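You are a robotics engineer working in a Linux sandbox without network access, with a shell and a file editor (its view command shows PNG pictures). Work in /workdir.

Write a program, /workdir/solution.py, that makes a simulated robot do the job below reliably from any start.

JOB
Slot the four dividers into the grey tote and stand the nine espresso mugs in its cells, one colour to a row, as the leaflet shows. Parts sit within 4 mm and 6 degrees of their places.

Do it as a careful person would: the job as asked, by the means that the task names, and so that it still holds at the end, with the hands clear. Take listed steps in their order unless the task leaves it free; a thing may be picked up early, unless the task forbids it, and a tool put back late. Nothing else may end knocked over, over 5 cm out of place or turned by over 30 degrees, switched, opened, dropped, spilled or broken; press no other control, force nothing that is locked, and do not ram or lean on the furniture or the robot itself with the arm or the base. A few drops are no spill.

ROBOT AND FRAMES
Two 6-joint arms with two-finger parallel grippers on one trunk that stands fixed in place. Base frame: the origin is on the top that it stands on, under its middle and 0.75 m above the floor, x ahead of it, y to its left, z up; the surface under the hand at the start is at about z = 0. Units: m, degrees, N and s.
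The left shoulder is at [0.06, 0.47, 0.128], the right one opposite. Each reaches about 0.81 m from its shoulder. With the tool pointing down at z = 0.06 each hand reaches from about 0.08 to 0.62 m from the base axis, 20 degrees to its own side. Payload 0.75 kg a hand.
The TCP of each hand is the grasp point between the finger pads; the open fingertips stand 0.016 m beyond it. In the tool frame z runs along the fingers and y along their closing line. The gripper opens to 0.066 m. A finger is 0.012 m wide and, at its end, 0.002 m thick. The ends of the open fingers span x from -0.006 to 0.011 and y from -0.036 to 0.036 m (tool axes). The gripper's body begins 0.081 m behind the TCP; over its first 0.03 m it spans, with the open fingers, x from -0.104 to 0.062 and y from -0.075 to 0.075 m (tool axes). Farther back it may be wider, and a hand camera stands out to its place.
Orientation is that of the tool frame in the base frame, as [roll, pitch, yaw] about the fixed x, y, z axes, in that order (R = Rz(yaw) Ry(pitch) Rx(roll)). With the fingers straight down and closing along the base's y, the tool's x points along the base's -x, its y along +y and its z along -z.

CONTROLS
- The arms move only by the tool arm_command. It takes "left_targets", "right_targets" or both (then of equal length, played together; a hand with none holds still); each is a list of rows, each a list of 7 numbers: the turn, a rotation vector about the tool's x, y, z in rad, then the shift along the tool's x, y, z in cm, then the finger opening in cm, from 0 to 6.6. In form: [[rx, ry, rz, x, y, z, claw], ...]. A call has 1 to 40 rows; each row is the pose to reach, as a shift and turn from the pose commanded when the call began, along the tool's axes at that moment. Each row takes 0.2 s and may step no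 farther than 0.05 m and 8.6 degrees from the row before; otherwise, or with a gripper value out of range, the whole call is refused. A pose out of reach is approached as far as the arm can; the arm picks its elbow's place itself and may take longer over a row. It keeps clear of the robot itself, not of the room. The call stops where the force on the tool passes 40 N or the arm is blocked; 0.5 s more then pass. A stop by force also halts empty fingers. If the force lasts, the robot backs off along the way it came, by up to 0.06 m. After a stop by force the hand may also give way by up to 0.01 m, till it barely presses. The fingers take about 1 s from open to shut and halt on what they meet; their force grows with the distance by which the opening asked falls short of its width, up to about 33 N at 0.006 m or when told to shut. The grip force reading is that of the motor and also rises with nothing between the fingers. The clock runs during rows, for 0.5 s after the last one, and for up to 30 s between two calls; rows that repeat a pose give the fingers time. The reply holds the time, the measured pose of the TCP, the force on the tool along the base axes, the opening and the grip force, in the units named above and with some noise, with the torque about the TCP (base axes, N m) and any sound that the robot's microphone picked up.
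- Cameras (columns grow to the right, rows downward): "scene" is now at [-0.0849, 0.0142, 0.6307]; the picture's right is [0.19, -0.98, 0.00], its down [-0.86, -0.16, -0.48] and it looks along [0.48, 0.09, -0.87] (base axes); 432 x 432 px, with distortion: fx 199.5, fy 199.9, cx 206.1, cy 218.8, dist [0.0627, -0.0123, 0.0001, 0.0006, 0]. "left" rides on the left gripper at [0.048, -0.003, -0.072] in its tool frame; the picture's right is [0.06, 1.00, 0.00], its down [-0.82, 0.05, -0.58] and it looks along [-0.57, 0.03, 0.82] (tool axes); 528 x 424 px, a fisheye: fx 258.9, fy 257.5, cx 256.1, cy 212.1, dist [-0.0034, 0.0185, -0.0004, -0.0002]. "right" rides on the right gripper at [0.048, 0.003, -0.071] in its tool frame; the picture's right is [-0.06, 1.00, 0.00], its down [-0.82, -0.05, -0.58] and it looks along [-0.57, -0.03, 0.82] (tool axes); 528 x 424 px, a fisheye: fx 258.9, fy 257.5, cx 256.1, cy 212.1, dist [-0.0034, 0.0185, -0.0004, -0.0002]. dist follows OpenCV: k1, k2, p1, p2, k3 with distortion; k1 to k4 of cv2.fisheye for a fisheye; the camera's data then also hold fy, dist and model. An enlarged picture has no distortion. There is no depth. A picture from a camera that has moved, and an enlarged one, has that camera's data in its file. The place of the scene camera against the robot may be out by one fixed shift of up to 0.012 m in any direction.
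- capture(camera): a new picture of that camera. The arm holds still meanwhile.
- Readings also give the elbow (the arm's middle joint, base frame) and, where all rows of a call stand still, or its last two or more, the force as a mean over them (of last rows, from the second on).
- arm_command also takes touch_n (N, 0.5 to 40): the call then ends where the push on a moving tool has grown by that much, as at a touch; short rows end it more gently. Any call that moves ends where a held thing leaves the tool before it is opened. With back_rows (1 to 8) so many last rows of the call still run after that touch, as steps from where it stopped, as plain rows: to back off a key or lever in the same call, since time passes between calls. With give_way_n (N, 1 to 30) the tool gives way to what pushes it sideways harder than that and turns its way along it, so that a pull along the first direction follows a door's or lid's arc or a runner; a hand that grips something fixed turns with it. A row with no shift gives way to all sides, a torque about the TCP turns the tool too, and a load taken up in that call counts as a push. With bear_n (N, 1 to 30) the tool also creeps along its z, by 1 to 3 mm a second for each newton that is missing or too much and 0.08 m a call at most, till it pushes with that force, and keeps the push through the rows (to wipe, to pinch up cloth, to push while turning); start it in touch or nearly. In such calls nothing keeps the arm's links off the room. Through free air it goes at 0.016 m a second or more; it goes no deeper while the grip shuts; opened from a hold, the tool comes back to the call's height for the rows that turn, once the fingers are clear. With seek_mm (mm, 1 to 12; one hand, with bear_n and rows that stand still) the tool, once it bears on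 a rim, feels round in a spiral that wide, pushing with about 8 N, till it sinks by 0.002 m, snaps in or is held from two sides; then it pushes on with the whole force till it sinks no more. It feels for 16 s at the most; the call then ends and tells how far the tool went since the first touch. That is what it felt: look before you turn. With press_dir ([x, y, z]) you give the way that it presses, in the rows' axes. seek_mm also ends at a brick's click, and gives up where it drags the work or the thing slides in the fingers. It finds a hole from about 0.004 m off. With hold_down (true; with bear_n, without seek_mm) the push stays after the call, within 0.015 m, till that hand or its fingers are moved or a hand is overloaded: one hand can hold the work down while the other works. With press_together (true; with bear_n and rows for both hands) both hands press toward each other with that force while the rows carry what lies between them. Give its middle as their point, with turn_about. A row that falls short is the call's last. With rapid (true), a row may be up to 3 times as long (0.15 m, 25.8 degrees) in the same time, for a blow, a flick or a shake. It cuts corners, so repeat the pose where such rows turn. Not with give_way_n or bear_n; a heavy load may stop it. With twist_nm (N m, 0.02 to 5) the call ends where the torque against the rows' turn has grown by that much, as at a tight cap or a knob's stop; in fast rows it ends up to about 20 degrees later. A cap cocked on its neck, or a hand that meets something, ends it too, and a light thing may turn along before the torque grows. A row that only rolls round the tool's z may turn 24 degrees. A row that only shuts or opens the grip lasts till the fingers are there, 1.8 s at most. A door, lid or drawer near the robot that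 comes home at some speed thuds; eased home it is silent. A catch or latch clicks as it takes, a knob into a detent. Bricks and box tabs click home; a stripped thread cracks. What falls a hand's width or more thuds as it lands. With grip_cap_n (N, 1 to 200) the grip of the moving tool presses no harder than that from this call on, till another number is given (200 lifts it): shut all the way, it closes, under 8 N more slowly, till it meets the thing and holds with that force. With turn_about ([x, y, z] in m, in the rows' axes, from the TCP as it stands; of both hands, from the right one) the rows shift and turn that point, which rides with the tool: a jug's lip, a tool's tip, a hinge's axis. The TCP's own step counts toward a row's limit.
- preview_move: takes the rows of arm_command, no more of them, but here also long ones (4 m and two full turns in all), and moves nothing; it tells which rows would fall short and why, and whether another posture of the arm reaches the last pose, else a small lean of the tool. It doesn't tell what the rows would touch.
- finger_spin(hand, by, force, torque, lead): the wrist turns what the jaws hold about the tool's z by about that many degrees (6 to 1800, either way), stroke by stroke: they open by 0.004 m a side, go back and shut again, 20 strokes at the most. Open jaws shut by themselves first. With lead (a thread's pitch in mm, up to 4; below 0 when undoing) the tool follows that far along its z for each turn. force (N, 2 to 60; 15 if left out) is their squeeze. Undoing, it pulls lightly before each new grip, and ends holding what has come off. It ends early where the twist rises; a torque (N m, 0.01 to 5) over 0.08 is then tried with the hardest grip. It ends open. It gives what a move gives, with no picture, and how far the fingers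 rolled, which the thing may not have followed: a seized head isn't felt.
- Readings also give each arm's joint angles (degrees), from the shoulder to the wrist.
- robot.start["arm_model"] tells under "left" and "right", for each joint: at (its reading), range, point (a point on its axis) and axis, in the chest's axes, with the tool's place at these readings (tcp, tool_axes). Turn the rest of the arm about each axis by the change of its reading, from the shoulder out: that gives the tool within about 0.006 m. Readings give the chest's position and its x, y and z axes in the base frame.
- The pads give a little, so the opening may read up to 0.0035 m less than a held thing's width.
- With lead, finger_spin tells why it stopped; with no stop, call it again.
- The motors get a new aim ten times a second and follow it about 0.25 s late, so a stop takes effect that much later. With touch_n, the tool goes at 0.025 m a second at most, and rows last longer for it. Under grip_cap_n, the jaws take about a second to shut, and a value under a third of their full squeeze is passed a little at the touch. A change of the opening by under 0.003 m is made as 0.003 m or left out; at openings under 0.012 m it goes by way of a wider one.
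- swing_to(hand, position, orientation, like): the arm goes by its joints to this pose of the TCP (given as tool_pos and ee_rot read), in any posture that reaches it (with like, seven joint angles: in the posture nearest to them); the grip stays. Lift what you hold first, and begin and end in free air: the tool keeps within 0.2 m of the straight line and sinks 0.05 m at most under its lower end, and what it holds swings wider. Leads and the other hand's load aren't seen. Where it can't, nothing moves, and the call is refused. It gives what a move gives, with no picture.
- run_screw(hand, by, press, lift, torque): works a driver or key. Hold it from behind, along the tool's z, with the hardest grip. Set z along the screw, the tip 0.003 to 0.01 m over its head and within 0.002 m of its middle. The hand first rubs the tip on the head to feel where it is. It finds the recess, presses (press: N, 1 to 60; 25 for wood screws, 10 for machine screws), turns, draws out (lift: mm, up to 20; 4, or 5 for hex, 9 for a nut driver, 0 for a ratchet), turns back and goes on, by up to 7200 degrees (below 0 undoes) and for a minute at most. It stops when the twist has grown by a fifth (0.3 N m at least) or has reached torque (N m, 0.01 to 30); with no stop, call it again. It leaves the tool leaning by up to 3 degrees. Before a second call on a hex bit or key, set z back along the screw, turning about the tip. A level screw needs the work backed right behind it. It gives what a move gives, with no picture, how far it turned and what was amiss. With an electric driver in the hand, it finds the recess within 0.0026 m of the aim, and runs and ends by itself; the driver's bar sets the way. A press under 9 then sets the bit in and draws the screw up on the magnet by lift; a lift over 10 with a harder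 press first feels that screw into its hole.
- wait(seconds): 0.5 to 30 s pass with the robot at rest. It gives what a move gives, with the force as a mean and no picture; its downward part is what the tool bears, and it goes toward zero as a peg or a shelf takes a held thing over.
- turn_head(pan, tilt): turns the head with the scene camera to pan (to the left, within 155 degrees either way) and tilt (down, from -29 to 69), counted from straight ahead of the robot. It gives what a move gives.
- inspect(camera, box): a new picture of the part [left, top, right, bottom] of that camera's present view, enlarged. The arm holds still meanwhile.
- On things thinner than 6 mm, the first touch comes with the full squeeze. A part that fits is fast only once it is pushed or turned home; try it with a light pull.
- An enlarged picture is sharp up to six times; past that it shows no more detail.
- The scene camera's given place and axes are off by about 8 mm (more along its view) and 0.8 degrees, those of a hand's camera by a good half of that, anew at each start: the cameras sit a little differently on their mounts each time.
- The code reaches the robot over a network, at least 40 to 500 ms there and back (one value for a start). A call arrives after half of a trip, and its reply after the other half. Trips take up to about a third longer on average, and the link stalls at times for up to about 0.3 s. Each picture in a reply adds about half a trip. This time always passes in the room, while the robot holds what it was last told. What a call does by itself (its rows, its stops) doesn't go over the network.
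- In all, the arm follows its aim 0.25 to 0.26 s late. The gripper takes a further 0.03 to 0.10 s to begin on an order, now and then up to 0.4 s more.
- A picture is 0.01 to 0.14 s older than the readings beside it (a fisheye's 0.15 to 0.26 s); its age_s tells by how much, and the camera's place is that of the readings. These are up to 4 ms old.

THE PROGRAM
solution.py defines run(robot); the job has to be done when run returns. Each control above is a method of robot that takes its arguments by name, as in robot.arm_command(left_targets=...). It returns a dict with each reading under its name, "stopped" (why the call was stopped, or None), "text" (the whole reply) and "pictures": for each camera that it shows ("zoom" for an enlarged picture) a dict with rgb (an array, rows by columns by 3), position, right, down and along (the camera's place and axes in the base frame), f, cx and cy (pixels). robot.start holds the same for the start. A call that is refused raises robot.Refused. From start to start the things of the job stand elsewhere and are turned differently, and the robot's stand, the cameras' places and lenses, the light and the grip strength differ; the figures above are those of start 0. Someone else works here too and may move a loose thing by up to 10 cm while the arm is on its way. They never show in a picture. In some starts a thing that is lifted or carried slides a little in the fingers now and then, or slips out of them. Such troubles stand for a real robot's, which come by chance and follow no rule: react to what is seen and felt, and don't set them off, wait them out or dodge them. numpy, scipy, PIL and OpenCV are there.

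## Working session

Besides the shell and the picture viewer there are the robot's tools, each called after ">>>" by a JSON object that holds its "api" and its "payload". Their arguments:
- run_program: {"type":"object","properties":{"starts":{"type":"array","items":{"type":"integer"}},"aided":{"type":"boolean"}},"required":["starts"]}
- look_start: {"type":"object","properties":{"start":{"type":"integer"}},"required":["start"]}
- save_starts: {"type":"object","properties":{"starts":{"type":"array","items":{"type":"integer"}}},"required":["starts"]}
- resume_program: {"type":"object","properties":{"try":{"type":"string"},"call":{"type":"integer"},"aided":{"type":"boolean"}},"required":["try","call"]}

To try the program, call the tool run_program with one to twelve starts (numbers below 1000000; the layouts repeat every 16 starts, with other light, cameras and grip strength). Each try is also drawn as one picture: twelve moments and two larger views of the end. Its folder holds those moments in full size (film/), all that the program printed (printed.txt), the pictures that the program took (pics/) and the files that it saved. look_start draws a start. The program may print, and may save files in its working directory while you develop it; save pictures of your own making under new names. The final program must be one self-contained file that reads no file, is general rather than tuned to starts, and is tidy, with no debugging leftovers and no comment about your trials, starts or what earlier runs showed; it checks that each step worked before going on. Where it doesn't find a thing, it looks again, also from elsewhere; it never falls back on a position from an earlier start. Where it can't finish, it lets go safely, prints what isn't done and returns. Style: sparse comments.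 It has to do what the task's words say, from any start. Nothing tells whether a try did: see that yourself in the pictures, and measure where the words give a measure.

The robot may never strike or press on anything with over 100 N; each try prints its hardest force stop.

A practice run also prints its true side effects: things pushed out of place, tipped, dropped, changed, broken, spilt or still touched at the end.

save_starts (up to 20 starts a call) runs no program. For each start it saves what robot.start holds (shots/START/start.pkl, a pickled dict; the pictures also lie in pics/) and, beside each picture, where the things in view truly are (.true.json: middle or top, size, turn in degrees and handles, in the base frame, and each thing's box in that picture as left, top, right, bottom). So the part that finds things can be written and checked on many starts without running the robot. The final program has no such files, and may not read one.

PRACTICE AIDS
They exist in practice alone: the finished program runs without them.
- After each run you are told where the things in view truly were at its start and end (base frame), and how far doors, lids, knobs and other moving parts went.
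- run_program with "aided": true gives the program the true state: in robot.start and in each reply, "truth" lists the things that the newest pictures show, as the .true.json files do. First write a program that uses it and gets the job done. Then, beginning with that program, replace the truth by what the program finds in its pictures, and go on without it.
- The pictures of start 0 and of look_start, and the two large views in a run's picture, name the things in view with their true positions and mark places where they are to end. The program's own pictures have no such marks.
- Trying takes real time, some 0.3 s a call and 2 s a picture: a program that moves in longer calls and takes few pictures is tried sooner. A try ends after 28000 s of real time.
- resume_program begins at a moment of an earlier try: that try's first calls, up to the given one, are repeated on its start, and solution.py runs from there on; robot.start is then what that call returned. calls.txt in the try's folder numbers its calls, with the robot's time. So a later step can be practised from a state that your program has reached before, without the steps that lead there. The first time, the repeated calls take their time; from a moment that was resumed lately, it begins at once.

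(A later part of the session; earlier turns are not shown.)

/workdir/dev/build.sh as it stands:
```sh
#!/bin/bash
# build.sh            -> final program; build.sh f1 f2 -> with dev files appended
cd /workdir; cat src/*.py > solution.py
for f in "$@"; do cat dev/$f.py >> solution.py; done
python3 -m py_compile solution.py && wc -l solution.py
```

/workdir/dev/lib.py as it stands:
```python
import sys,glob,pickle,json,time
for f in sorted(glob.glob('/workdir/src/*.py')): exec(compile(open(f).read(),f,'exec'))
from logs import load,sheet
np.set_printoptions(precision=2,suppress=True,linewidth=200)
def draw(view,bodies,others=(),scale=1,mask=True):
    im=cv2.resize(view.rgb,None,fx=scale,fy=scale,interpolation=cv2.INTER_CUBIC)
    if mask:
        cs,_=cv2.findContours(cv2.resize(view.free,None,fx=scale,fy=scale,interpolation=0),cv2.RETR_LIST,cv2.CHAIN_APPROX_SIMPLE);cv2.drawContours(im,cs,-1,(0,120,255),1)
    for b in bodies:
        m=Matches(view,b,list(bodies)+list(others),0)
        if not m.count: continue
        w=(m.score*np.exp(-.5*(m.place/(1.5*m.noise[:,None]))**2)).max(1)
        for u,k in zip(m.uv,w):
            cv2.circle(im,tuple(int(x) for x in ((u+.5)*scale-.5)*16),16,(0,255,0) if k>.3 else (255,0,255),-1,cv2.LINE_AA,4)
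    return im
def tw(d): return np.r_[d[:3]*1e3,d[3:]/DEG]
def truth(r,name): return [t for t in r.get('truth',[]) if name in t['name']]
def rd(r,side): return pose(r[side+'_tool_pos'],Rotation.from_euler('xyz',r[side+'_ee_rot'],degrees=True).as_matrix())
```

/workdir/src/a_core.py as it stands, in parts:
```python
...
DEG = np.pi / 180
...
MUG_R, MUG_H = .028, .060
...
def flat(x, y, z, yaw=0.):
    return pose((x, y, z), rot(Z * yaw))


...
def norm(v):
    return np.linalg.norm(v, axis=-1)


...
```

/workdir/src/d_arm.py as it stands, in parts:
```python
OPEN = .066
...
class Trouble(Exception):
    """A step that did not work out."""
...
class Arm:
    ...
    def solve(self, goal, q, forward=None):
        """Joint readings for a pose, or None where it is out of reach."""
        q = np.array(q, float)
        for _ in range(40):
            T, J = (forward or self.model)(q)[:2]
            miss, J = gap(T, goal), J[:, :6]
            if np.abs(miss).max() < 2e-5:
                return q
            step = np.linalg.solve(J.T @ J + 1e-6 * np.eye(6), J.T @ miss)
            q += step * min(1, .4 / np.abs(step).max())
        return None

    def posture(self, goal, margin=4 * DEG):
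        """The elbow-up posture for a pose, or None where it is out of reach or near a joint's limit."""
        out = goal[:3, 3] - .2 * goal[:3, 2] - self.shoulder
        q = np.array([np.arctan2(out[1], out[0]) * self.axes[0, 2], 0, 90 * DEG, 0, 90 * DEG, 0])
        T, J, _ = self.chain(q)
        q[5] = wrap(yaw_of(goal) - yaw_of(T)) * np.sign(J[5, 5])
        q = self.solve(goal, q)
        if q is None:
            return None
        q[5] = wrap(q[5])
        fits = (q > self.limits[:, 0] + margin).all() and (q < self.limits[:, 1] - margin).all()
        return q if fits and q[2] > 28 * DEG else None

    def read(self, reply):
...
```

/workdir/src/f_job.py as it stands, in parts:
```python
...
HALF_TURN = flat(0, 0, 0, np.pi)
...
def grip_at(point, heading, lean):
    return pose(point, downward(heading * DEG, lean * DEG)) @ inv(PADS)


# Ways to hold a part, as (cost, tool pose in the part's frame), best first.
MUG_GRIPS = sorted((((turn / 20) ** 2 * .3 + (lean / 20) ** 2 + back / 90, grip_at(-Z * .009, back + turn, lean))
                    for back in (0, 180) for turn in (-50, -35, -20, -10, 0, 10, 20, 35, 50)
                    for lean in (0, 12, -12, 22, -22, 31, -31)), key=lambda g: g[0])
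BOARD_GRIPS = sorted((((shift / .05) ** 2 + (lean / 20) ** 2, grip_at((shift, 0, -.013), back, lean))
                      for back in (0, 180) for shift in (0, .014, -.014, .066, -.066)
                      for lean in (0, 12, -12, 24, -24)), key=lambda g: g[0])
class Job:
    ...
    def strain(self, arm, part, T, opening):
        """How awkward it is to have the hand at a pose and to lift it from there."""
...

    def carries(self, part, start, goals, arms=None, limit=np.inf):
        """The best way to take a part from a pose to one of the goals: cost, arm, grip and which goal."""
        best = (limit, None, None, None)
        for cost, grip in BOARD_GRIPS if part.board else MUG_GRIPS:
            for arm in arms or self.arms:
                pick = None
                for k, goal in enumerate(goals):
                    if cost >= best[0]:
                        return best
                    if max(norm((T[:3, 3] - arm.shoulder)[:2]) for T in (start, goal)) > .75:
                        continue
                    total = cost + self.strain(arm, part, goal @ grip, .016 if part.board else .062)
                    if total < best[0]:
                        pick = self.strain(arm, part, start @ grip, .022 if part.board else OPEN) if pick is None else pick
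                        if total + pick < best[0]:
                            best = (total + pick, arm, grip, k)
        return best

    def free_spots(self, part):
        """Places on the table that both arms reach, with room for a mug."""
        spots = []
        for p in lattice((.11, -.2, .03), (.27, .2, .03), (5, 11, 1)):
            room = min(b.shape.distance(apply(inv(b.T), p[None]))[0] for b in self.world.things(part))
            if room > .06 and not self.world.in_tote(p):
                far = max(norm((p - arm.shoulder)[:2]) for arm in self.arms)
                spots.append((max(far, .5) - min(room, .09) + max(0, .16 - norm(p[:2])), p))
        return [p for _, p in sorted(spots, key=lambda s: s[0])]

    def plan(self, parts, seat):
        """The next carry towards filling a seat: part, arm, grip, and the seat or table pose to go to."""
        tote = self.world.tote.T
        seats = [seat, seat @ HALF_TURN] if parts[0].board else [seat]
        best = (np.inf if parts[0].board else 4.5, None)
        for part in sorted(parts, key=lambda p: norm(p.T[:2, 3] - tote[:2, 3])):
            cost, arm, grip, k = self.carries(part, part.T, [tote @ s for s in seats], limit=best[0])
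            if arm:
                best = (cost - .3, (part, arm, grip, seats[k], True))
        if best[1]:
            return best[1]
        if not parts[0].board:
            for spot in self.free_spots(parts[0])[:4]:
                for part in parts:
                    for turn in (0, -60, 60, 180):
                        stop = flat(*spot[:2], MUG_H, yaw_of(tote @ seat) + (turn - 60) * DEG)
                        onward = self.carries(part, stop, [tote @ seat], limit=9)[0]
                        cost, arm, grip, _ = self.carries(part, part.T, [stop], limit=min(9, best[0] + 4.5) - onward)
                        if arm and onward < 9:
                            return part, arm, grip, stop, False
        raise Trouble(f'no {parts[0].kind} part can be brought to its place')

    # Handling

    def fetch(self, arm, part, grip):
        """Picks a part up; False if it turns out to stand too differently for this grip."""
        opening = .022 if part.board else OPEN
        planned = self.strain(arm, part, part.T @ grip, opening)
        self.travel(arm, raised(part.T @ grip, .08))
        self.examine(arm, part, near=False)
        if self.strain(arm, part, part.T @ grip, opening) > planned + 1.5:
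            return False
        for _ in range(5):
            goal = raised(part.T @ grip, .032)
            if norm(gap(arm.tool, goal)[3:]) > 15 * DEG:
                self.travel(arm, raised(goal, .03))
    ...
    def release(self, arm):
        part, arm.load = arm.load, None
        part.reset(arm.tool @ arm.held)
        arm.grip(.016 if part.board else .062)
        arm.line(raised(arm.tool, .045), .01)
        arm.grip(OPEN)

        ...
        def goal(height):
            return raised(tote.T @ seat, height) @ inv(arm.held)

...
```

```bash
                arm.grip(min(OPEN, arm.width + .012))
            self.rise(arm, .15)
            if not arm.synced:
                arm.resync()
            if arm.opening < OPEN:
                arm.grip(OPEN)
        for arm in self.arms:
            self.park(arm)

    def open_places(self):
        return [(kind, i, seat) for kind, seats in STEPS for i, seat in enumerate(seats) if (kind, i) not in self.filled]

    def run(self):
        for arm in self.arms:
            self.rise(arm, .29)
            arm.resync()
            self.park(arm)
        self.world.find_tote()
        self.world.survey(True)
        for arm in self.arms:
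            self.calibrate(arm)
            self.park(arm)
        troubles = 0
        for _ in range(60):
            if not self.open_places() or troubles > 5:
                break
            try:
                self.fill(*self.open_places()[0])
            except Trouble as trouble:
                print(trouble)
                troubles += 1
                self.recover()
                self.world.survey(self.open_places()[0][0] in LENGTH)
        for arm in self.arms:
            self.park(arm)


def run(robot):
    job = Job(robot)
    try:
        job.run()
    except Trouble as trouble:
        print(trouble)
    left = [kind for kind, _, _ in job.open_places()]
    print('not done: ' + ', '.join(left) if left else 'done')
E
cat > dev/logwrap.py <<'E'


class _Log:
    def __init__(self, robot):
        import pickle
        self._r, self._pk = robot, pickle
        self.start, self.Refused = robot.start, robot.Refused
        self._f = open('log.pkl', 'wb')
        self.npic, self.ncall, self.clock = 0, 0, 0
        self._put('start', {}, robot.start)

    def _put(self, name, kw, r):
        for p in (r.get('pictures') or {}).values():
            p['index'] = self.npic
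            self.npic += 1
        self.clock = r.get('clock', self.clock)
        r = dict(r)
        r['pictures'] = {c: {k: v for k, v in p.items() if k != 'rgb'} for c, p in (r.get('pictures') or {}).items()}
        self._pk.dump((name, kw, r), self._f)
        self._f.flush()

    def note(self, name, **kw):
        self._put('note', dict(kw, name=name), {})

    def __getattr__(self, name):
        def call(**kw):
            self.ncall += 1
            try:
                r = getattr(self._r, name)(**kw)
            except self.Refused as e:
                self._put('refused', dict(kw, name=name, why=str(e)), {})
                print('REFUSED', name, e)
                raise
            self._put(name, kw, r)
            return r
        return call


_run, _align, _vinit = run, align, View.__init__
np.set_printoptions(precision=1, suppress=True, linewidth=200)


def _tw(d):
    return np.r_[d[:3] * 1e3, d[3:] / DEG]


def run(robot):
    import sys, traceback, time
    global align
    log, real, t0 = _Log(robot), sys.stdout, time.time()
    sys.stdout = open('out.txt', 'w', buffering=1)
    count = [0]

    def vinit(self, pic):
        _vinit(self, pic)
        self.index = pic.get('index')
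    View.__init__ = vinit

    def name(b):
        return f'v{b.index}' if isinstance(b, View) else getattr(b, 'kind', type(b.shape).__name__[:4])

    def align(pairs, others=(), starts=60):
        res = _align(pairs, others, starts)
        objs = list(dict.fromkeys([b for p in pairs for b in p] + list(others)))
        rec = [dict(name=name(b), T=b.T.copy(), guess=b.guess.copy(), root=b.root, index=getattr(b, 'index', None),
                    free=cv2.imencode('.png', b.free)[1] if isinstance(b, View) else None,
                    shape=(type(b.shape).__name__, dict(vars(b.shape))) if b.shape else None) for b in objs]
        who = sys._getframe(1).f_code.co_name
        log.note('fit', n=count[0], who=who, objs=rec, pairs=[(objs.index(v), objs.index(b)) for v, b in pairs],
                 res=[res[p] for p in pairs], starts=starts)
        if who not in ('find_mugs', 'best_outline'):
            movers = [b for b in dict.fromkeys(b for p in pairs for b in p) if b.root.shape[1]]
            print(f'    #{count[0]} {who}', ' '.join(f'{name(v)}/{name(b)} {res[v, b][0]:.2f}/{res[v, b][1]}' for v, b in pairs),
                  '|', ' '.join(f'{name(b)}{_tw(gap(b.guess, b.T))}' for b in movers))
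        count[0] += 1
        return res

    def trace(cls, fn):
        inner = getattr(cls, fn)

        def outer(self, *a, **k):
            t = time.process_time()
            if fn not in ('plan', 'approach'):
                print(f'[{log.ncall} t={log.clock:.0f}] {fn}', *[getattr(x, 'side', None) or getattr(x, 'kind', None) or (x if isinstance(x, (str, int)) else '') for x in a])
            try:
                r = inner(self, *a, **k)
            except Trouble as e:
                if not hasattr(e, 'seen'):
                    e.seen = True
                    print('TROUBLE', e)
                    real.write(f'[{log.ncall}] {fn}: {e}\n')
                raise
            if fn == 'plan':
                g = r[2]
                print('  plan', r[0].kind, r[0].T[:2, 3] * 1e3, f'{yaw_of(r[0].T) / DEG:.0f}', r[1].side, 'turn %.0f lean %.0f shift %.0f' % (yaw_of(g) / DEG, np.arcsin(g[2, 0]) / DEG, g[0, 3] * 1e3), 'final' if r[4] else f'stage {r[3][:2, 3] * 1e3}', f'{time.process_time() - t:.1f}s')
            if fn == 'approach':
                print('  approach', _tw(gap(self.tool, a[0])))
            if fn == 'survey':
                print('  parts', [(p.kind, *np.round(p.T[:2, 3] * 1e3).astype(int).tolist(), round(yaw_of(p.T) / DEG)) for p in self.parts if p.seat is None])
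            if fn in ('survey', 'verify', 'fetch'):
                w = getattr(self, 'world', self)
                log.note('world', fn=fn, tote=w.tote.T, parts=[(p.kind, p.T, p.seat) for p in w.parts], leaflet=w.leaflet and w.leaflet.T)
            return r
        setattr(cls, fn, outer)
    for cls, fns in ((Job, 'calibrate fetch put_in set_down release verify recover plan fill'), (World, 'survey await_tote'), (Arm, 'approach')):
        for fn in fns.split():
            trace(cls, fn)
    try:
        _run(log)
    except Exception:
        traceback.print_exc(file=sys.stdout)
        real.write(traceback.format_exc()[-500:])
    sys.stdout.close()
    sys.stdout = real
    print(open('out.txt').read().splitlines()[-1], f'| calls {log.ncall} pics {log.npic} t {log.clock:.0f} real {time.time() - t0:.0f}')
E
cd dev; ./build.sh logwrap
cat > tplan.py <<'E'
from lib import *
class R:
    def __init__(s,st): s.start=st
for i in map(int,sys.argv[1:]):
    st=pickle.load(open(f'../shots/{i}/start.pkl','rb'));tr=json.load(open(f'../shots/{i}/pics/000_scene.true.json'))['things']
    j=Job(R(st));w=j.world
    w.leaflet=Body(flat(.54,-.02,0),shape=LeafletShape())
    for t in tr:
        n=t['name'];c=np.array(t['centre']);y=t.get('yaw',0)*DEG
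        if n=='grey tote': w.tote=Body(flat(*c[:2],0,y),shape=ToteShape())
        elif 'leaflet' in n: w.leaflet=Body(flat(c[0]-.0965,c[1],0,y+np.pi/2),shape=LeafletShape())
        elif 'divider' in n: w.parts.append(Part(flat(*c[:2],RACK_TOP,y),n.split()[0]))
        elif 'mug' in n: w.parts.append(Part(flat(*(c[:2]-.0085*np.array([np.cos(y),np.sin(y)])),MUG_H,y),n.split()[0]))
    out=[];t0=time.time()
    for kind,k,seat in j.open_places():
        for n in range(3):
            try: part,arm,g,to,final=j.plan(w.loose(kind),seat)
            except (Trouble,IndexError) as e: out.append(f'{kind}{k}:FAIL');break
            out.append('%s%d:%s%+.0f/%.0f%s%s'%(kind[0],k,arm.side[0].upper(),yaw_of(g)/DEG,np.arcsin(g[2,0])/DEG,'/%.0f'%(g[0,3]*1e3) if part.board and abs(g[0,3])>.008 else '','' if final else '>'))
            part.reset(w.tote.T@to if final else to)
            if final: part.seat=to;break
    print(i,' '.join(out),'%.0fs'%(time.time()-t0))
E
(python3 tplan.py 0 1 2 3 4 5 6 7 > /tmp/p1 & python3 tplan.py 8 9 10 11 12 13 14 15 > /tmp/p2; wait); cat /tmp/p1 /tmp/p2
```

```text
1569 solution.py
0 l0:R+0/0 l1:R+0/0 s0:R+0/0 s1:R+0/0 b0:L+0/0> b0:R+10/0 b1:L+10/22 b2:L-50/12> b2:L+10/0 y0:L+0/0> y0:R+10/0 y1:L+10/12 y2:L+10/0 r0:L-10/0> r0:R+10/-12 r1:L+20/12 r2:L+0/0> r2:L+10/0 27s
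1 l0:R+0/12 l1:R+0/0 s0:R-0/-12/13 s1:R+0/0 b0:R+10/0 b1:L+10/22 b2:L+0/0> b2:L+0/0> b2:L+0/0> y0:R+10/-31 y1:L+10/12 y2:L+10/0 r0:L-10/0> r0:R+10/-22 r1:L+10/0 r2:L+10/0 29s
2 l0:R+0/0 l1:R+0/0 s0:R+0/0 s1:R+0/0 b0:R+10/0 b1:R+10/-12 blue2:FAIL y0:L+0/0> y0:R+10/0 y1:L+0/0> y1:R+10/0 y2:L+0/0> y2:L+0/0> y2:L+0/0> r0:L-0/-12> r0:R+10/-12 r1:L+0/0> r1:R+10/-12 r2:L+10/0 72s
3 l0:R+0/0/-17 l1:R+0/0 s0:R-0/-12/13 s1:R+0/0 b0:L+0/0> b0:R+10/0 b1:L+0/0> b1:L+0/0> b1:L+0/0> b2:L+0/0> b2:L+0/0> b2:L+0/0> y0:L+0/0> y0:R+10/-22 y1:L+10/12 y2:L-0/-12> y2:L+0/0> y2:L+0/0> r0:L-10/12> r0:R+10/-12 r1:L+10/0 r2:L+10/0 61s
4 l0:R+0/0 l1:R+0/0 s0:R+0/0 s1:R+0/0 b0:R+10/0 b1:L+0/0> b1:R+10/0 b2:L+0/0> b2:L+0/0> b2:L+0/0> y0:L+0/0> y0:R+10/-22 y1:L+10/22 y2:L+0/12 r0:L+10/0> r0:R+10/-22 r1:L+20/12 r2:L+10/0 37s
5 l0:R+0/0/-17 l1:R+0/0 s0:R+0/0 s1:R+0/12 b0:L+10/-22 b1:L+10/0 b2:L+10/0 y0:L+0/0> y0:L+0/0> y0:L+0/0> y1:R-170/0 y2:L+10/-22 r0:L+10/0> r0:R+10/0 r1:L+0/0> r1:R+10/-12 r2:L+0/0> r2:L+0/0> r2:L+0/0> 49s
6 l0:R+0/12 l1:R+0/0 s0:R+0/24 s1:R+0/0 b0:L+10/22 b1:L+10/0 b2:L+0/0> b2:L+0/0> b2:L+0/0> y0:L+10/12 y1:L+10/0 y2:L+10/-22 r0:L+20/12 r1:L+10/-12 r2:L+10/0 21s
7 l0:R+0/0/-17 l1:R+0/0 s0:R+180/-12/-13 s1:R+0/0 b0:L+0/0> b0:R+10/0 b1:L+0/0> b1:L+0/0> b1:L+0/0> b2:L+0/12 y0:R+10/0 y1:L+10/22 y2:L+0/0> y2:L+0/0> y2:L+0/0> r0:L+0/0> r0:R+10/-12 r1:L+10/0 r2:L+0/0> r2:L+0/0> r2:L+0/0> 50s
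8 l0:R+0/0/-17 l1:R+0/0 s0:R-0/-12/13 s1:R+0/0 b0:R+10/0 b1:L+0/0> b1:L+0/0> b1:L+0/0> b2:L+0/12 y0:R-170/0 y1:L+10/22 y2:L+0/0> y2:L+0/0> y2:L+0/0> r0:L+10/0> r0:R+10/-12 r1:L+20/12 r2:L+10/0 41s
9 l0:R+0/0 l1:R+0/0 s0:R+0/0 s1:R+0/0 b0:R+10/0 b1:L+0/0> b1:R+10/0 b2:L+0/0> b2:L+0/0> b2:L+0/0> y0:L-50/-22> y0:R+10/0 y1:L+10/22 y2:L+10/0 r0:L+10/12> r0:R+10/-12 r1:L+20/12 r2:L+10/0 35s
10 l0:R+0/0 l1:R+0/0 s0:R+180/0 s1:R+0/0 b0:L+10/12> b0:R+10/0 b1:L+0/0> b1:R+10/-12 b2:L+0/12 y0:R+10/-12 y1:L+0/0> y1:R+10/0 y2:L+10/-12> y2:R+10/0 r0:L-10/0> r0:R+10/-12 r1:L+0/0> r1:R+10/-12 r2:L+10/0 30s
11 l0:R+0/0 l1:R+0/0 s0:R+0/0/-17 s1:R+0/0 b0:L-35/-12> b0:R+10/0 b1:L+10/22 b2:L+0/0> b2:L+0/0> b2:L+0/0> y0:L+10/12> y0:R+10/0 y1:L+10/12 y2:L+10/0 r0:L+0/12> r0:R+10/-12 r1:L+10/0 r2:L+10/0 33s
12 l0:R+0/12 l1:R+0/0 s0:R+0/0 s1:R+0/0 b0:L+0/0> b0:L+0/0> b0:L+0/0> b1:L+10/0 b2:L+10/0 y0:L+0/0> y0:R+0/12 y1:L-20/-12> y1:R+10/0 y2:L+10/0 r0:L-10/0> r0:L+0/0> r0:L+0/0> r1:R+10/-12 r2:L+10/0> r2:R+10/0 60s
13 l0:R+0/0/-17 l1:R+0/0 s0:R+180/0/17 s1:R+0/0 b0:R+10/-12 b1:L+10/22 b2:L-0/-22> b2:L+0/0> b2:L+0/0> y0:R+10/-31 y1:L+10/12 y2:L+10/0 r0:L-10/0> r0:R+10/-22 r1:L+20/12 r2:L+0/0> r2:L+10/0 32s
14 l0:R+0/12 l1:R+0/0 s0:R+180/-12/-13 s1:R+0/0 b0:R+10/0 b1:L+10/22 b2:L+20/-12> b2:L+0/0> b2:L+0/0> y0:L+0/0> y0:R+10/-22 y1:L+10/12 y2:L-130/22> y2:L+10/0 r0:L-10/0> r0:R+10/-22 r1:L+10/0 r2:L+10/0 36s
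15 l0:R+0/0 l1:R+0/0 s0:R+0/0 s1:R+0/0 b0:R+10/-12 b1:L-10/0> b1:R+10/0 b2:L+0/0> b2:L+0/0> b2:L+0/0> y0:L+0/0> y0:R+10/-22 y1:L+10/22 y2:L+0/0> y2:R+10/-22 r0:L+0/0> r0:R+10/-22 r1:L+0/0> r1:R+10/-22 r2:L+0/0> r2:L+10/0 43s
```

```bash
cd /workdir && cat > dev/ed.py <<'E'
def sub(f,a,b):
    f='/workdir/src/'+f;s=open(f).read(); assert s.count(a)==1,(f,a,s.count(a)); open(f,'w').write(s.replace(a,b))
def cut(f,a,b,new):
    f='/workdir/src/'+f;s=open(f).read(); assert s.count(a)==1,(f,a,s.count(a)); i=s.index(a);j=s.index(b,i+1); open(f,'w').write(s[:i]+new+s[j:])
E
cd dev && python3 - <<'E'
from ed import *
sub('d_arm.py','''        out = goal[:3, 3] - .2 * goal[:3, 2] - self.shoulder
''','''        out = goal[:3, 3] - .2 * goal[:3, 2] - self.shoulder - self.error[self.BASE][:3]
        if norm(out) > .615:
            return None
''')
sub('d_arm.py','for _ in range(40):','for _ in range(25):')
f='f_job.py'
sub(f,'''(((turn / 20) ** 2 * .3 + (lean / 20) ** 2 + back / 90, grip_at(-Z * .009, back + turn, lean))
                    for back in (0, 180) for turn in (-50, -35, -20, -10, 0, 10, 20, 35, 50)''','''(((turn / 45) ** 2 + (lean / 20) ** 2 + back / 30, grip_at(-Z * .009, back + turn, lean))
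                    for back in (0, 180) for turn in (-50, -35, -20, -8, 2, 12, 22, 32, 42, 52)''')
cut(f,'    def carries(','    def free_spots(','''    def holds(self, part, poses, opening, count):
        """The best ways to hold a part at any of these poses, as (cost, arm, grip, index of the pose)."""
        found = []
        for cost, grip in BOARD_GRIPS if part.board else MUG_GRIPS:
            if len(found) >= count and cost > found[count - 1][0] or found and cost > found[0][0] + 4:
                break
            found += [(cost + self.strain(arm, part, T @ grip, opening), arm, grip, k)
                      for arm in self.arms for k, T in enumerate(poses)]
            found = sorted((f for f in found if f[0] < np.inf), key=lambda f: f[0])
        return found[:count]

''')
cut(f,'    def plan(','    # Handling','''    def plan(self, parts, seat):
        """The next carry towards filling a seat: part, arm, grip, and the seat or table pose to go to."""
        tote, board = self.world.tote.T, parts[0].board
        seats, wide = ([seat, seat @ HALF_TURN], .022) if board else ([seat], OPEN)
        parts = sorted(parts, key=lambda p: norm(p.T[:2, 3] - tote[:2, 3]))
        ways = self.holds(parts[0], [tote @ s for s in seats], .016 if board else .058, 14)
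        least, best = np.inf, None
        for rank, part in enumerate(parts):
            for cost, arm, grip, k in ways:
                if cost < least:
                    cost += .1 * rank + self.strain(arm, part, part.T @ grip, wide)
                    if cost < least:
                        least, best = cost, (part, arm, grip, seats[k], True)
        if ways and not board and least > ways[0][0] + 3:
            picks = sorted(((*way, part) for part in parts for way in self.holds(part, [part.T], wide, 3)),
                           key=lambda p: p[0])
            for cost, arm, grip, _, part in picks:
                for onward, taker, regrip, _ in ways[:3]:
                    stop = cost + onward + 3 < least and self.stopover(part, (arm, grip), (taker, regrip))
                    if stop is not None and stop is not False:
                        return part, arm, grip, stop, False
        if not best:
            raise Trouble(f'no {parts[0].kind} part can be brought to its place')
        return best

    def stopover(self, mug, *holds):
        """A pose on the table at which the mug is easily held in each of these ways."""
        for spot in self.free_spots(mug)[:6]:
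            for turn in (0, 40, -40, 80, -80, 120, -120, 180):
                stop = flat(*spot[:2], MUG_H, np.pi + turn * DEG)
                if all(self.strain(arm, mug, stop @ grip, OPEN) < .6 for arm, grip in holds):
                    return stop
        return None

''')
sub(f,'''                    stop = cost + onward + 3 < least and self.stopover(part, (arm, grip), (taker, regrip))
                    if stop is not None and stop is not False:
''','''                    stop = self.stopover(part, (arm, grip), (taker, regrip)) if cost + onward + 3 < least else None
                    if stop is not None:
''')
sub(f,'arm.grip(.016 if part.board else .062)','arm.grip(.016 if part.board else .0605)')
E
(python3 tplan.py 0 1 2 3 4 5 6 7 > /tmp/p1 & python3 tplan.py 8 9 10 11 12 13 14 15 > /tmp/p2; wait); cat /tmp/p1 /tmp/p2 | cut -d' ' -f1,6-
```

```text
0 b0:L+2/0> b0:R+12/0 b1:L+12/22 b2:L+22/-22> b2:L+12/0 y0:L+2/0> y0:R+12/0 y1:L+12/12 y2:L+2/0 r0:L+2/0> r0:R+12/-12 r1:L+22/12 r2:L+2/-22 8s
1 b0:R+12/0 b1:L+12/22 b2:L-178/-12 y0:R+12/-31 y1:L+12/12 y2:L+12/0 r0:L+2/0> r0:R+12/-12 r1:L+12/0 r2:L-8/0> r2:L+12/-12 6s
2 b0:R+12/0 b1:R+12/-12 b2:L-178/-22 y0:L+2/0> y0:R+12/0 y1:L+2/0> y1:R+12/0 y2:L+2/0> y2:R+2/-22 r0:L+2/0> r0:R+12/-12 r1:L+2/0> r1:R+12/-12 r2:L+12/0 7s
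3 b0:L+2/0> b0:R+12/0 b1:L+12/22 b2:L-178/-12 y0:L+2/0> y0:R+12/0 y1:L+12/12 y2:L+2/-12> y2:L+12/0 r0:L+2/0> r0:R+12/-12 r1:L+12/0 r2:L-8/0> r2:L+12/-12 8s
4 b0:R+12/0 b1:L+2/0> b1:R+12/0 b2:L-178/-12 y0:L+2/0> y0:R+12/0 y1:L+12/22 y2:L+2/12 r0:L+2/0> r0:R+12/-12 r1:L+12/12 r2:L+12/-12 7s
5 b0:L+12/-22 b1:L+12/0 b2:L+2/0 y0:L+2/0> y0:R+12/12 y1:L+12/-31 y2:L+2/-22 r0:L+2/0> r0:R+12/0 r1:L+2/0> r1:R+12/-12 r2:L+12/0> r2:R+12/0 6s
6 b0:L+2/22 b1:L+12/12 b2:L-8/12 y0:L+12/12 y1:L+12/0 y2:L+12/-12 r0:L+12/0 r1:L+22/0 r2:L+12/-12 4s
7 b0:L+2/0> b0:R+12/0 b1:L+22/31 b2:L+12/-22> b2:L+2/12 y0:R+12/0 y1:L+12/12 y2:L-8/12 r0:L+2/0> r0:R+12/-12 r1:L+12/0 r2:L+12/-12 6s
8 b0:R+12/0 b1:L+12/31 b2:L-178/-22 y0:R+2/0 y1:L+12/22 y2:L-8/12 r0:L+2/0> r0:R+12/-12 r1:L+12/12 r2:L+12/-12 5s
9 b0:R+12/0 b1:L+2/0> b1:R+12/0 b2:L-178/-12 y0:L+2/0> y0:R+12/0 y1:L+12/22 y2:L-35/-12> y2:R+2/-12 r0:R+32/-22 r1:L+12/12 r2:L+12/-12 7s
10 b0:L+2/0> b0:R+12/-12 b1:L+2/0> b1:R+12/-12 b2:L-8/0> b2:L+2/12 y0:R+12/-12 y1:L+2/0> y1:R+12/0 y2:L+2/-12> y2:R+2/0 r0:L+2/0> r0:R+12/-12 r1:L+2/0> r1:R+12/-12 r2:L-8/0> r2:R+12/-12 10s
11 b0:L+2/0> b0:R+12/0 b1:L+12/22 b2:L-35/-12> b2:L-8/12 y0:L+2/0> y0:R+12/0 y1:L+12/12 y2:L+12/0 r0:L+2/0> r0:R+12/-12 r1:L+12/0 r2:L+2/-22 7s
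12 b0:L+42/-22 b1:L+12/0 b2:L+2/0 y0:L+2/0> y0:R+2/12 y1:L+2/0> y1:R+12/0 y2:L-35/-12> y2:R+2/0 r0:L+2/0> r0:R+32/-12 r1:L+2/0> r1:R+12/-12 r2:L-8/0> r2:R+12/-12 8s
13 b0:R+12/-12 b1:L+12/31 b2:L+2/-22> b2:L-178/-12 y0:R+12/-31 y1:L+12/12 y2:L+2/0 r0:L+2/0> r0:R+12/-12 r1:L+12/12 r2:L-8/0> r2:L+12/-12 7s
14 b0:R+12/0 b1:L+12/22 b2:L+22/0> b2:L-178/-12 y0:L+2/0> y0:R+12/0 y1:L+12/12 y2:L+42/-31> y2:L+12/0 r0:L+2/0> r0:R+12/-12 r1:L+22/0 r2:L+12/-12 6s
15 b0:R+12/-12 b1:L+2/0> b1:R+12/0 b2:L-8/0> b2:R+2/-22 y0:L+2/0> y0:R+12/0 y1:L+12/22 y2:L+2/22 r0:L+2/0> r0:R+12/-12 r1:L+12/12 r2:L+2/0> r2:R+12/-12 8s
```

```bash
cd /workdir/dev && python3 - <<'E'
from ed import *
f='f_job.py'
cut(f,'MUG_GRIPS = ','BOARD_GRIPS = ','''MUG_GRIPS = sorted((((turn / 45) ** 2 + (lean / 20) ** 2 + back / 30 + (.008 - depth) * 150,
                     grip_at(-Z * depth, back + turn, lean))
                    for back in (0, 180) for turn in (-50, -35, -20, -8, 0, 8, 16, 24, 35, 50)
                    for lean in (0, 12, -12, 22, -22, 31, -31) for depth in (.008, .004)), key=lambda g: g[0])
''')
E
(python3 tplan.py 0 1 2 3 4 5 6 7 > /tmp/p1 & python3 tplan.py 8 9 10 11 12 13 14 15 > /tmp/p2; wait); cat /tmp/p1 /tmp/p2 | cut -d' ' -f1,6-; ./build.sh logwrap
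```

```text
0 b0:L+0/0> b0:R+8/0 b1:L+8/22 b2:L-50/12 y0:L+0/0> y0:R+8/0 y1:L+8/12 y2:L+8/0 r0:L+0/0> r0:R+16/0 r1:L+16/12 r2:L+0/0> r2:L+8/0 10s
1 b0:R+8/0 b1:L+8/22 b2:L-8/12 y0:L+0/0> y0:R+8/0 y1:L+8/12 y2:L+8/0 r0:L+0/0> r0:R+16/0 r1:L+16/12 r2:L+8/0 6s
2 b0:R+8/0 b1:R+8/-12 b2:L-8/22 y0:L+0/0> y0:R+8/0 y1:L+0/0> y1:R+8/0 y2:L+8/12 r0:L+0/0> r0:R+16/0 r1:L+0/0> r1:R+16/0 r2:L+8/0 7s
3 b0:L+0/0> b0:R+8/0 b1:L+16/22 b2:L-8/12 y0:L+0/0> y0:R+8/0 y1:L+8/12 y2:L-0/-12> y2:L-8/12 r0:L+0/0> r0:R+16/0 r1:L+16/12 r2:L+8/0 8s
4 b0:R+8/0 b1:L+0/0> b1:R+8/0 b2:L+8/12 y0:L+0/0> y0:R+8/0 y1:L+0/0> y1:R+8/0 y2:L+8/0 r0:L+0/0> r0:R+16/0 r1:L+16/12 r2:L+8/0 8s
5 b0:L+8/-22 b1:L+8/0 b2:L+8/0 y0:L+0/0> y0:R+8/12 y1:L+0/0> y1:R+16/0 y2:L+8/-22 r0:L+0/0> r0:R+16/12 r1:L+0/0> r1:R+16/0 r2:L+8/0> r2:R+16/0 8s
6 b0:L+0/22 b1:L+8/12 b2:L-8/0 y0:L+8/12 y1:L+16/0 y2:L+8/-22 r0:L+16/12 r1:L+24/0 r2:L+8/0 5s
7 b0:L+0/0> b0:R+8/0 b1:L+16/31 b2:L+8/-22> b2:L+0/22 y0:R+8/0 y1:L+0/0> y1:R+8/0 y2:L-8/12 r0:L+0/0> r0:R+16/0 r1:L+16/12 r2:L+16/0 7s
8 b0:R+8/0 b1:L+16/31 b2:L+0/22 y0:R+0/0 y1:L+8/22 y2:L-8/12 r0:L+0/0> r0:R+16/0 r1:L+16/12 r2:L+8/0 6s
9 b0:R+8/0 b1:L+0/0> b1:R+8/0 b2:L-8/12 y0:L+0/0> y0:R+8/0 y1:L+0/0> y1:R+8/0 y2:L-35/-12> y2:L+8/0 r0:L+0/0> r0:R+16/0 r1:L+16/12 r2:L+8/0 9s
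10 b0:L+0/0> b0:R+8/-12 b1:L+0/0> b1:R+8/-12 b2:L+16/12 y0:R+16/-12 y1:L+0/0> y1:R+8/0 y2:L+8/-12> y2:R+8/0 r0:L+0/0> r0:R+16/0 r1:L+0/0> r1:R+16/0 r2:L+16/0 10s
11 b0:L+0/0> b0:R+8/0 b1:L+8/22 b2:L-35/-12> b2:L-8/12 y0:L+0/0> y0:R+8/0 y1:L+8/12 y2:L+8/0 r0:L+0/0> r0:R+16/0 r1:L+16/12 r2:L+0/0 8s
12 b0:L+50/-22 b1:L+8/0 b2:L+8/0 y0:L+0/0> y0:R+8/12 y1:L+8/0> y1:R+8/0 y2:L-35/-12> y2:R+8/0 r0:L+0/0> r0:R+24/0 r1:L-8/0> r1:R+8/0 r2:L+8/0> r2:R+8/0 10s
13 b0:R+8/-12 b1:L+8/22 b2:L-0/-22> b2:L+8/12 y0:L+0/0> y0:R+8/0 y1:L+0/0> y1:R+8/0 y2:L+8/0 r0:L+0/0> r0:R+16/0 r1:L+16/12 r2:L+16/0 8s
14 b0:R+8/0 b1:L+16/22 b2:L+24/0> b2:L-8/12 y0:L+0/0> y0:R+8/0 y1:L+16/12 y2:L+35/-31> y2:L-8/12 r0:L+0/0> r0:R+16/0 r1:L+24/12 r2:L+8/0 7s
15 b0:R+8/-12 b1:L+0/0> b1:R+8/0 b2:L-8/22 y0:L+0/0> y0:R+8/0 y1:L+0/0> y1:R+8/0 y2:L+8/12 r0:L+0/0> r0:R+16/0 r1:L+0/0> r1:R+16/0 r2:L+8/0 8s
1577 solution.py
```

>>> {"api": "run_program", "payload": {"starts": [0], "aided": true}}

```text
start 0: the program ran to its end; ended at 225 s after 174 calls; force stops 0; side effects: tote long1 is still touched; picture: runs/008_start0/film.png
truly, at the start (base frame, m): grey tote middle [0.346, -0.048, 0.028], turned -85.0 degrees; long divider middle [0.37, -0.241, 0.028], turned 0.0 degrees; short divider middle [0.37, -0.205, 0.028], turned 0.0 degrees; long divider middle [0.37, -0.313, 0.028], turned 0.0 degrees; short divider middle [0.37, -0.277, 0.028], turned 0.0 degrees; blue espresso mug middle [0.372, 0.253, 0.03], turned -52.0 degrees; blue espresso mug middle [0.076, 0.335, 0.03], turned -158.0 degrees; blue espresso mug middle [0.613, 0.379, 0.03], turned 33.0 degrees; yellow espresso mug middle [0.239, 0.289, 0.03], turned -169.0 degrees; yellow espresso mug middle [0.465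, 0.3, 0.03], turned -53.0 degrees; yellow espresso mug middle [0.374, 0.165, 0.03], turned -37.0 degrees; red espresso mug middle [0.465, 0.164, 0.03], turned -42.0 degrees; red espresso mug middle [0.368, 0.361, 0.03], turned -33.0 degrees; red espresso mug middle [0.158, 0.111, 0.03], turned -6.0 degrees; red ink valve middle [0.477, -0.445, 0.046], turned to 0.0 degrees (shut 0.0, open 90.0); pink hose plug middle [0.406, -0.503, 0.006], turned 179.0 degrees
truly, at the end (base frame, m): grey tote middle [0.347, -0.047, 0.028], turned -85.0 degrees; long divider middle [0.383, -0.044, 0.029], turned -85.0 degrees; short divider middle [0.37, -0.205, 0.028], turned 0.0 degrees; long divider middle [0.312, -0.052, 0.125], turned -85.0 degrees; short divider middle [0.37, -0.277, 0.028], turned 0.0 degrees; blue espresso mug middle [0.372, 0.253, 0.03], turned -52.0 degrees; blue espresso mug middle [0.076, 0.335, 0.03], turned -158.0 degrees; blue espresso mug middle [0.613, 0.379, 0.03], turned 33.0 degrees; yellow espresso mug middle [0.239, 0.289, 0.03], turned -169.0 degrees; yellow espresso mug middle [0.465, 0.3, 0.03], turned -53.0 degrees; yellow espresso mug middle [0.374, 0.165, 0.03], turned -37.0 degrees; red espresso mug middle [0.465, 0.164, 0.03], turned -42.0 degrees; red espresso mug middle [0.368, 0.361, 0.03], turned -33.0 degrees; red espresso mug middle [0.158, 0.111, 0.03], turned -6.0 degrees; tote leaflet middle [0.634, -0.02, 0.133], turned -90.0 degrees; red ink valve middle [0.477, -0.445, 0.046], turned to 0.0 degrees (shut 0.0, open 90.0)
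truly, parts that move: red ink valve turns from 0 (shut) to 90 (open) degrees: 0 at the start, 0 to 0 on the way, 0 at the end
[173] put_in: the long part does not go into its place
[174] recover: a divider is still in the hand
not done: long, short, short, blue, blue, blue, yellow, yellow, yellow, red, red, red | calls 174 pics 87 t 225 real 234
```

```bash
cd /workdir && cut -c1-260 runs/008_start0/out.txt | head -90
```

```text
    #6 find_tote v4/Tote 0.91/146 | v4[  9.   -1.2 -25.5   0.9  -0.8  -0.3] Tote[1.7 4.9 0.  0.  0.  0.3]
[8 t=11] survey True
[8 t=11] await_tote
    #7 tote_at_rest v5/Tote 0.92/146 | Tote[ 0. -0.  0.  0.  0.  0.]
    #31 find_boards v13/short 0.77/138 | short[ 1.4 -1.   0.   0.   0.  -0.1]
    #32 find_boards v13/short 0.80/138 | short[ 1.5 -0.3  0.   0.   0.  -0. ]
    #33 find_boards v13/long 0.60/143 | long[ 6.4 -0.8  0.   0.   0.  -0.2]
    #34 find_boards v13/long 0.62/143 | long[12.4 -0.9  0.   0.   0.   1.4]
    #35 find_boards v13/short 0.32/111 | short[ 0.1  1.   0.   0.   0.  -1.4]
    #36 find_boards v13/long 0.21/147 | long[ 9.5 -1.8  0.   0.   0.  -0.9]
    #37 find_boards v13/long 0.23/143 | long[ 6.4 -1.1  0.   0.   0.  -1. ]
  parts [('short', 376, -271, 0), ('short', 376, -199, 0), ('long', 376, -307, 0), ('long', 376, -235, 0), ('yellow', 253, 296, -168), ('blue', 89, 342, -160), ('blue', 619, 384, -124), ('yellow', 469, 314, -52), ('red', 368, 372, -32), ('blue', 374, 266, -52)
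[17 t=11] calibrate left
    #38 find_mount v14/Fing 0.92/94 | v14[ 5.9 -0.1  0.6  0.   0.1 -0.1]
    #39 tote_at_rest v16/Tote 0.91/119 | Tote[ 0.  -0.1  0.   0.   0.   0. ]
    #40 calibrate v15/Tote 0.90/123 | v15[ 6.1  2.6 -1.6 -1.2 -0.2  0.5]
    #41 tote_at_rest v18/Tote 0.91/113 | Tote[ 0.  -0.1  0.   0.   0.  -0. ]
    #42 calibrate v17/Tote 0.82/106 | v17[-1.1  0.1 -0.4 -0.  -0.  -0. ]
[29 t=38] calibrate right
    #43 find_mount v19/Fing 0.87/94 | v19[-0.2  1.8 -2.6 -0.2 -0.  -0. ]
    #44 tote_at_rest v21/Tote 0.90/129 | Tote[ 0. -0.  0.  0.  0.  0.]
    #45 calibrate v20/Tote 0.91/122 | v20[ 2.2  9.6 -4.   1.1 -1.9  3.4]
    #46 tote_at_rest v23/Tote 0.91/117 | Tote[0.  0.  0.  0.  0.  0.1]
    #47 calibrate v22/Tote 0.89/107 | v22[-0.1  1.8  1.2 -0.2  0.1 -0.2]
[41 t=56] fill long 0 
  plan long [ 376.3 -235.3] -0 right turn 0 lean 0 shift -3 final 0.2s
[42 t=60] fetch right long 
    #48 examine v24/short 0.72/104 v24/short 0.76/115 v24/long 0.61/76 v24/long 0.68/54 | v24[-2.9 -2.8 -1.   0.2  0.  -0. ] short[ 2.   0.8  0.  -0.3  0.   0.1] short[-0.2  0.5 -0.  -0.  -0.  -0.2] long[ 0.1  1.  -0.  -0.3 -0.   0.4] long[ 2.4  0.8  0.   0.  
  approach [-0.8 -1.  -0.2 -0.3 -0.  -0. ]
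    #49 examine v25/short 0.70/102 v25/short 0.77/111 v25/long 0.61/59 v25/long 0.63/52 | v25[ 0.6 -0.6 -0.2  0.1  0.2 -0. ] short[-2.   0.2  0.   0.2 -0.   0.2] short[ 0.8 -0.2 -0.  -0.5 -0.  -0.1] long[ 0.5  0.3 -0.  -0.2  0.   0.1] long[ 0.3 -0.1  0.   0.  
  approach [-0.   0.5 -0.5 -0.   0.2 -0.1]
    #50 examine v26/short 0.70/105 v26/short 0.77/109 v26/long 0.59/61 v26/long 0.61/52 | v26[ 0.3 -0.1 -0.4  0.   0.1 -0. ] short[-0.2  0.   0.   0.1 -0.   0. ] short[ 0.1 -0.1 -0.  -0.  -0.  -0.1] long[ 0.1  0.1  0.  -0.1  0.   0. ] long[-0.3 -0.   0.   0.  
[58 t=88] put_in right 
  approach [ 0.4 -0.1  2.5  0.2 -0.1 -0. ]
    #51 tote_at_rest v29/Tote 0.89/117 | Tote[ 0. -0.  0.  0.  0.  0.]
    #52 measure_load v27/long 0.39/24 v28/long 0.65/82 v29/long 0.75/114 v29/Tote 0.89/117 v27/Tote 0.90/44 v28/Tote 0.81/134 | v27[-0.4  0.2  1.  -0.  -0.2  0.1] long[ 0.6  0.3 -3.2  0.6 -0.3 -0.4] v28[-2.7  2.6 -3.2 -0.6 -0.3  0.1] v29[ 0.2  0.  -0.2  0.   0
  approach [ 0.3  0.2  7.3  0.5 -0.3  0. ]
    #53 tote_at_rest v32/Tote 0.90/120 | Tote[-0.  -0.1  0.   0.   0.   0. ]
    #54 measure_load v30/long 0.39/24 v31/long 0.67/84 v32/long 0.75/115 v32/Tote 0.90/120 v30/Tote 0.90/44 v31/Tote 0.82/134 | v30[-0.3 -0.3 -0.4 -0.1 -0.1  0. ] long[ 0.5 -0.3  1.7  0.1 -0.1 -0.1] v31[-0.2  0.2 -0.3 -0.1 -0.   0. ] v32[ 0.2  0.  -0.2  0.   0
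  approach [ 0.4 -0.2  2.6  0.3 -0.5 -0.2]
    #55 tote_at_rest v35/Tote 0.90/119 | Tote[ 0.  -0.1  0.   0.   0.   0. ]
    #56 measure_load v33/long 0.39/24 v34/long 0.69/85 v35/long 0.71/122 v35/Tote 0.90/119 v33/Tote 0.88/46 v34/Tote 0.81/135 | v33[-0.2 -0.4  0.3  0.  -0.1  0. ] long[ 0.8 -0.4 -2.  -0.   0.1 -0. ] v34[ 0.   0.1 -0.1 -0.  -0.  -0. ] v35[ 0.2  0.  -0.2  0.   0
  approach [ 0.1 -0.3  1.  -0.1 -0.2  0.2]
    #57 tote_at_rest v38/Tote 0.90/119 | Tote[ 0. -0.  0.  0.  0.  0.]
    #58 measure_load v36/long 0.41/24 v37/long 0.66/86 v38/long 0.70/121 v38/Tote 0.90/119 v36/Tote 0.88/45 v37/Tote 0.82/135 | v36[-0.1 -0.2  0.3  0.  -0.   0. ] long[ 0.8 -0.7  0.7  0.1  0.2  0.1] v37[-0.1 -0.  -0.1 -0.  -0.  -0. ] v38[ 0.3  0.  -0.2  0.   0
    #59 tote_at_rest v41/Tote 0.90/107 | Tote[ 0.  -0.1  0.   0.   0.   0. ]
    #60 measure_load v39/long 0.38/24 v40/long 0.71/78 v41/long 0.75/114 v41/Tote 0.90/107 v39/Tote 0.89/40 v40/Tote 0.81/132 | v39[-0.1 -0.1 -0.1 -0.  -0.1 -0. ] long[ 1.  -0.3  0.2 -0.1  0.  -0.2] v40[ 0.1  0.1 -0.  -0.   0.   0. ] v41[ 0.2  0.  -0.2  0.   0
[85 t=120] release right
[90 t=127] verify right long
    #61 tote_at_rest v44/Tote 0.91/123 | Tote[ 0.1 -0.   0.   0.   0.   0. ]
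    #62 verify v42/Tote 0.86/56 v43/Tote 0.81/129 v42/long 0.64/54 v43/long 0.60/119 | v42[ 0.4  0.2 -0.4  0.   0.1  0.2] v43[ 0.2  0.1  0.1 -0.   0.   0. ] long[ 0.1  1.3  1.2 -0.3 -0.1  0.1]
long: 1.7 mm and 0.4 degrees from its place
[93 t=127] fill long 1 
  plan long [ 377.  -305.6] 0 right turn 0 lean 0 shift -3 final 0.2s
[93 t=127] fetch right long 
    #63 examine v45/short 0.76/119 v45/short 0.68/72 v45/long 0.63/56 | v45[ 0.3  0.1  1.5  0.  -0.   0.1] short[-0.1 -0.6 -0.  -0.2 -0.  -0.3] short[-1.6  0.8 -0.1  0.9 -0.  -0.3] long[ 0.4 -0.9  0.   0.  -0.  -0.3]
  approach [-0.1 -0.3 -0.1 -0.3  0.2  0.1]
    #64 examine v46/short 0.76/109 v46/short 0.71/48 v46/long 0.58/52 | v46[-0.2  0.1 -0.2  0.   0.   0. ] short[ 0.1  0.2  0.   0.1 -0.  -0.1] short[ 0.4 -0.7 -0.1  0.  -0.  -0.1] long[-0.1  0.4  0.   0.  -0.   0. ]
[105 t=149] put_in right 
  approach [ 1.1 -0.2  0.7  0.1 -0.2 -0.2]
    #65 tote_at_rest v49/Tote 0.88/96 | Tote[0.  0.  0.  0.  0.  0.1]
    #66 measure_load v47/long 0.28/24 v48/long 0.45/22 v49/long 0.75/105 v49/Tote 0.89/95 v47/Tote 0.86/36 v47/long 0.77/72 v48/Tote 0.78/136 v48/long 0.55/126 | v47[-2.1 -1.7 -0.4  0.2 -0.5 -0. ] long[-0.8 -0.1 -2.6  0.4 -0.1 -0.7] v48[ 0.2  0.1 -0.  -0.  -0.
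  approach [ 0.3 -0.3  1.   0.1 -0.   0.2]
    #67 tote_at_rest v52/Tote 0.89/95 | Tote[0.  0.  0.  0.  0.  0.1]
    #68 measure_load v50/long 0.25/24 v51/long 0.43/23 v52/long 0.71/104 v52/Tote 0.89/94 v50/Tote 0.89/37 v50/long 0.79/72 v51/Tote 0.77/137 v51/long 0.54/126 | v50[-0.8 -0.2 -0.3  0.1 -0.2  0.1] long[ 0.4 -0.3  1.1  0.2 -0.  -0.1] v51[-0.1  0.1 -0.2 -0.  -0.
    #69 tote_at_rest v55/Tote 0.87/97 | Tote[0.5 0.4 0.  0.  0.  0.1]
    #70 measure_load v53/long 0.35/24 v54/long 0.39/22 v55/long 0.66/104 v55/Tote 0.86/98 v53/Tote 0.77/30 v53/long 0.76/62 v54/Tote 0.83/120 v54/long 0.52/126 | v53[-0.8 -0.4 -0.1  0.  -0.1 -0.1] long[ 0.8 -1.7  1.4  3.7  0.6 -0.2] v54[-0.1 -0.1 -0.1 -0.  -0.
  approach [-2.2  0.6  2.   0.1  0.1  0.1]
    #71 tote_at_rest v58/Tote 0.90/89 | Tote[0.5 0.4 0.  0.  0.  0.2]
    #72 measure_load v56/long 0.28/24 v57/long 0.41/23 v58/long 0.77/103 v58/Tote 0.89/87 v56/Tote 0.90/36 v56/long 0.78/67 v57/Tote 0.78/136 v57/long 0.55/126 | v56[-1.  -0.6 -0.2  0.  -0.1 -0.1] long[ 0.1 -1.4  0.5 -0.  -0.1 -0.2] v57[-0.1 -0.2 -0.1 -0.  -0.
  approach [-0.5  0.1  0.3  0.   0.   0.4]
    #73 tote_at_rest v61/Tote 0.90/88 | Tote[0.5 0.4 0.  0.  0.  0.1]
    #74 measure_load v59/long 0.28/24 v60/long 0.44/23 v61/long 0.73/103 v61/Tote 0.89/88 v59/Tote 0.90/36 v59/long 0.80/68 v60/Tote 0.78/136 v60/long 0.55/126 | v59[-0.4 -0.2  0.1  0.  -0.1 -0. ] long[ 0.7 -0.3  1.2 -0.  -0.  -0.1] v60[-0.2 -0.  -0.1 -0.  -0.
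  approach [ 0.  -0.5 -0.2  0.2 -0.2  0. ]
    #75 tote_at_rest v64/Tote 0.90/88 | Tote[0.5 0.4 0.  0.  0.  0.1]
    #76 measure_load v62/long 0.27/24 v63/long 0.42/23 v64/long 0.69/103 v64/Tote 0.89/87 v62/Tote 0.90/38 v62/long 0.78/68 v63/Tote 0.79/136 v63/long 0.55/126 | v62[-0.4 -0.2  0.1  0.  -0.1 -0. ] long[ 0.2 -0.5  0.9  0.2  0.1 -0.1] v63[-0.1 -0.1 -0.1 -0.  -0.
    #77 tote_at_rest v67/Tote 0.90/83 | Tote[0.5 0.4 0.  0.  0.  0.1]
    #78 measure_load v65/long 0.41/23 v66/long 0.40/24 v67/long 0.64/103 v67/Tote 0.88/83 v65/Tote 0.73/28 v65/long 0.77/60 v66/Tote 0.85/118 v66/long 0.59/100 | v65[-0.4 -0.2 -0.2  0.1 -0.2 -0.1] long[ 0.7  0.2  1.3 -0.4  0.1 -0.5] v66[-0.  -0.2  0.1  0.  -0.
  approach [-2.5  1.1 -0.5 -0.   0.1 -0. ]
    #79 tote_at_rest v70/Tote 0.88/94 | Tote[0.5 0.3 0.  0.  0.  0.2]
    #80 measure_load v68/long 0.28/24 v69/long 0.41/22 v70/long 0.78/102 v70/Tote 0.87/95 v68/Tote 0.90/37 v68/long 0.80/66 v69/Tote 0.78/137 v69/long 0.54/126 | v68[-0.4 -0.2  0.   0.  -0.1 -0. ] long[ 0.8 -1.9 -0.4  0.6 -0.   0.4] v69[ 0.1 -0.2 -0.  -0.  -0.
  approach [ 0.3 -0.3 -0.2 -0.   0.1  0. ]
    #81 tote_at_rest v73/Tote 0.90/89 | Tote[0.5 0.3 0.  0.  0.  0.2]
    #82 measure_load v71/long 0.27/24 v72/long 0.41/22 v73/long 0.69/103 v73/Tote 0.88/88 v71/Tote 0.90/38 v71/long 0.81/68 v72/Tote 0.78/136 v72/long 0.57/126 | v71[-0.6 -0.2 -0.1  0.  -0.1 -0. ] long[ 0.3 -0.3  1.   0.1  0.1 -0. ] v72[ 0.1 -0.3  0.  -0.  -0.
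    #83 tote_at_rest v76/Tote 0.90/86 | Tote[0.6 0.4 0.  0.  0.  0.2]
    #84 measure_load v74/long 0.35/22 v75/long 0.44/24 v76/long 0.70/102 v76/Tote 0.88/86 v74/Tote 0.77/30 v74/long 0.74/62 v75/Tote 0.84/118 v75/long 0.57/111 | v74[-0.7 -0.2 -0.2  0.  -0.2 -0. ] long[ 1.4 -1.9 -1.5  3.5  0.5 -0.1] v75[ 0.2 -0.3  0.1 -0.  -0.
  approach [-1.1 -0.2  1.4  0.  -0.3 -0.4]
    #85 tote_at_rest v79/Tote 0.90/81 | Tote[0.6 0.4 0.  0.  0.  0.2]
    #86 measure_load v77/long 0.28/24 v78/long 0.38/22 v79/long 0.74/101 v79/Tote 0.87/81 v77/Tote 0.90/40 v77/long 0.79/68 v78/Tote 0.79/136 v78/long 0.55/126 | v77[-0.5 -0.2 -0.2  0.  -0.1 -0.1] long[-0.  -0.3  2.8 -0.  -0.1 -0.1] v78[ 0.1 -0.3  0.1 -0.  -0.
    #87 tote_at_rest v82/Tote 0.87/76 | Tote[0.6 0.4 0.  0.  0.  0.2]
```

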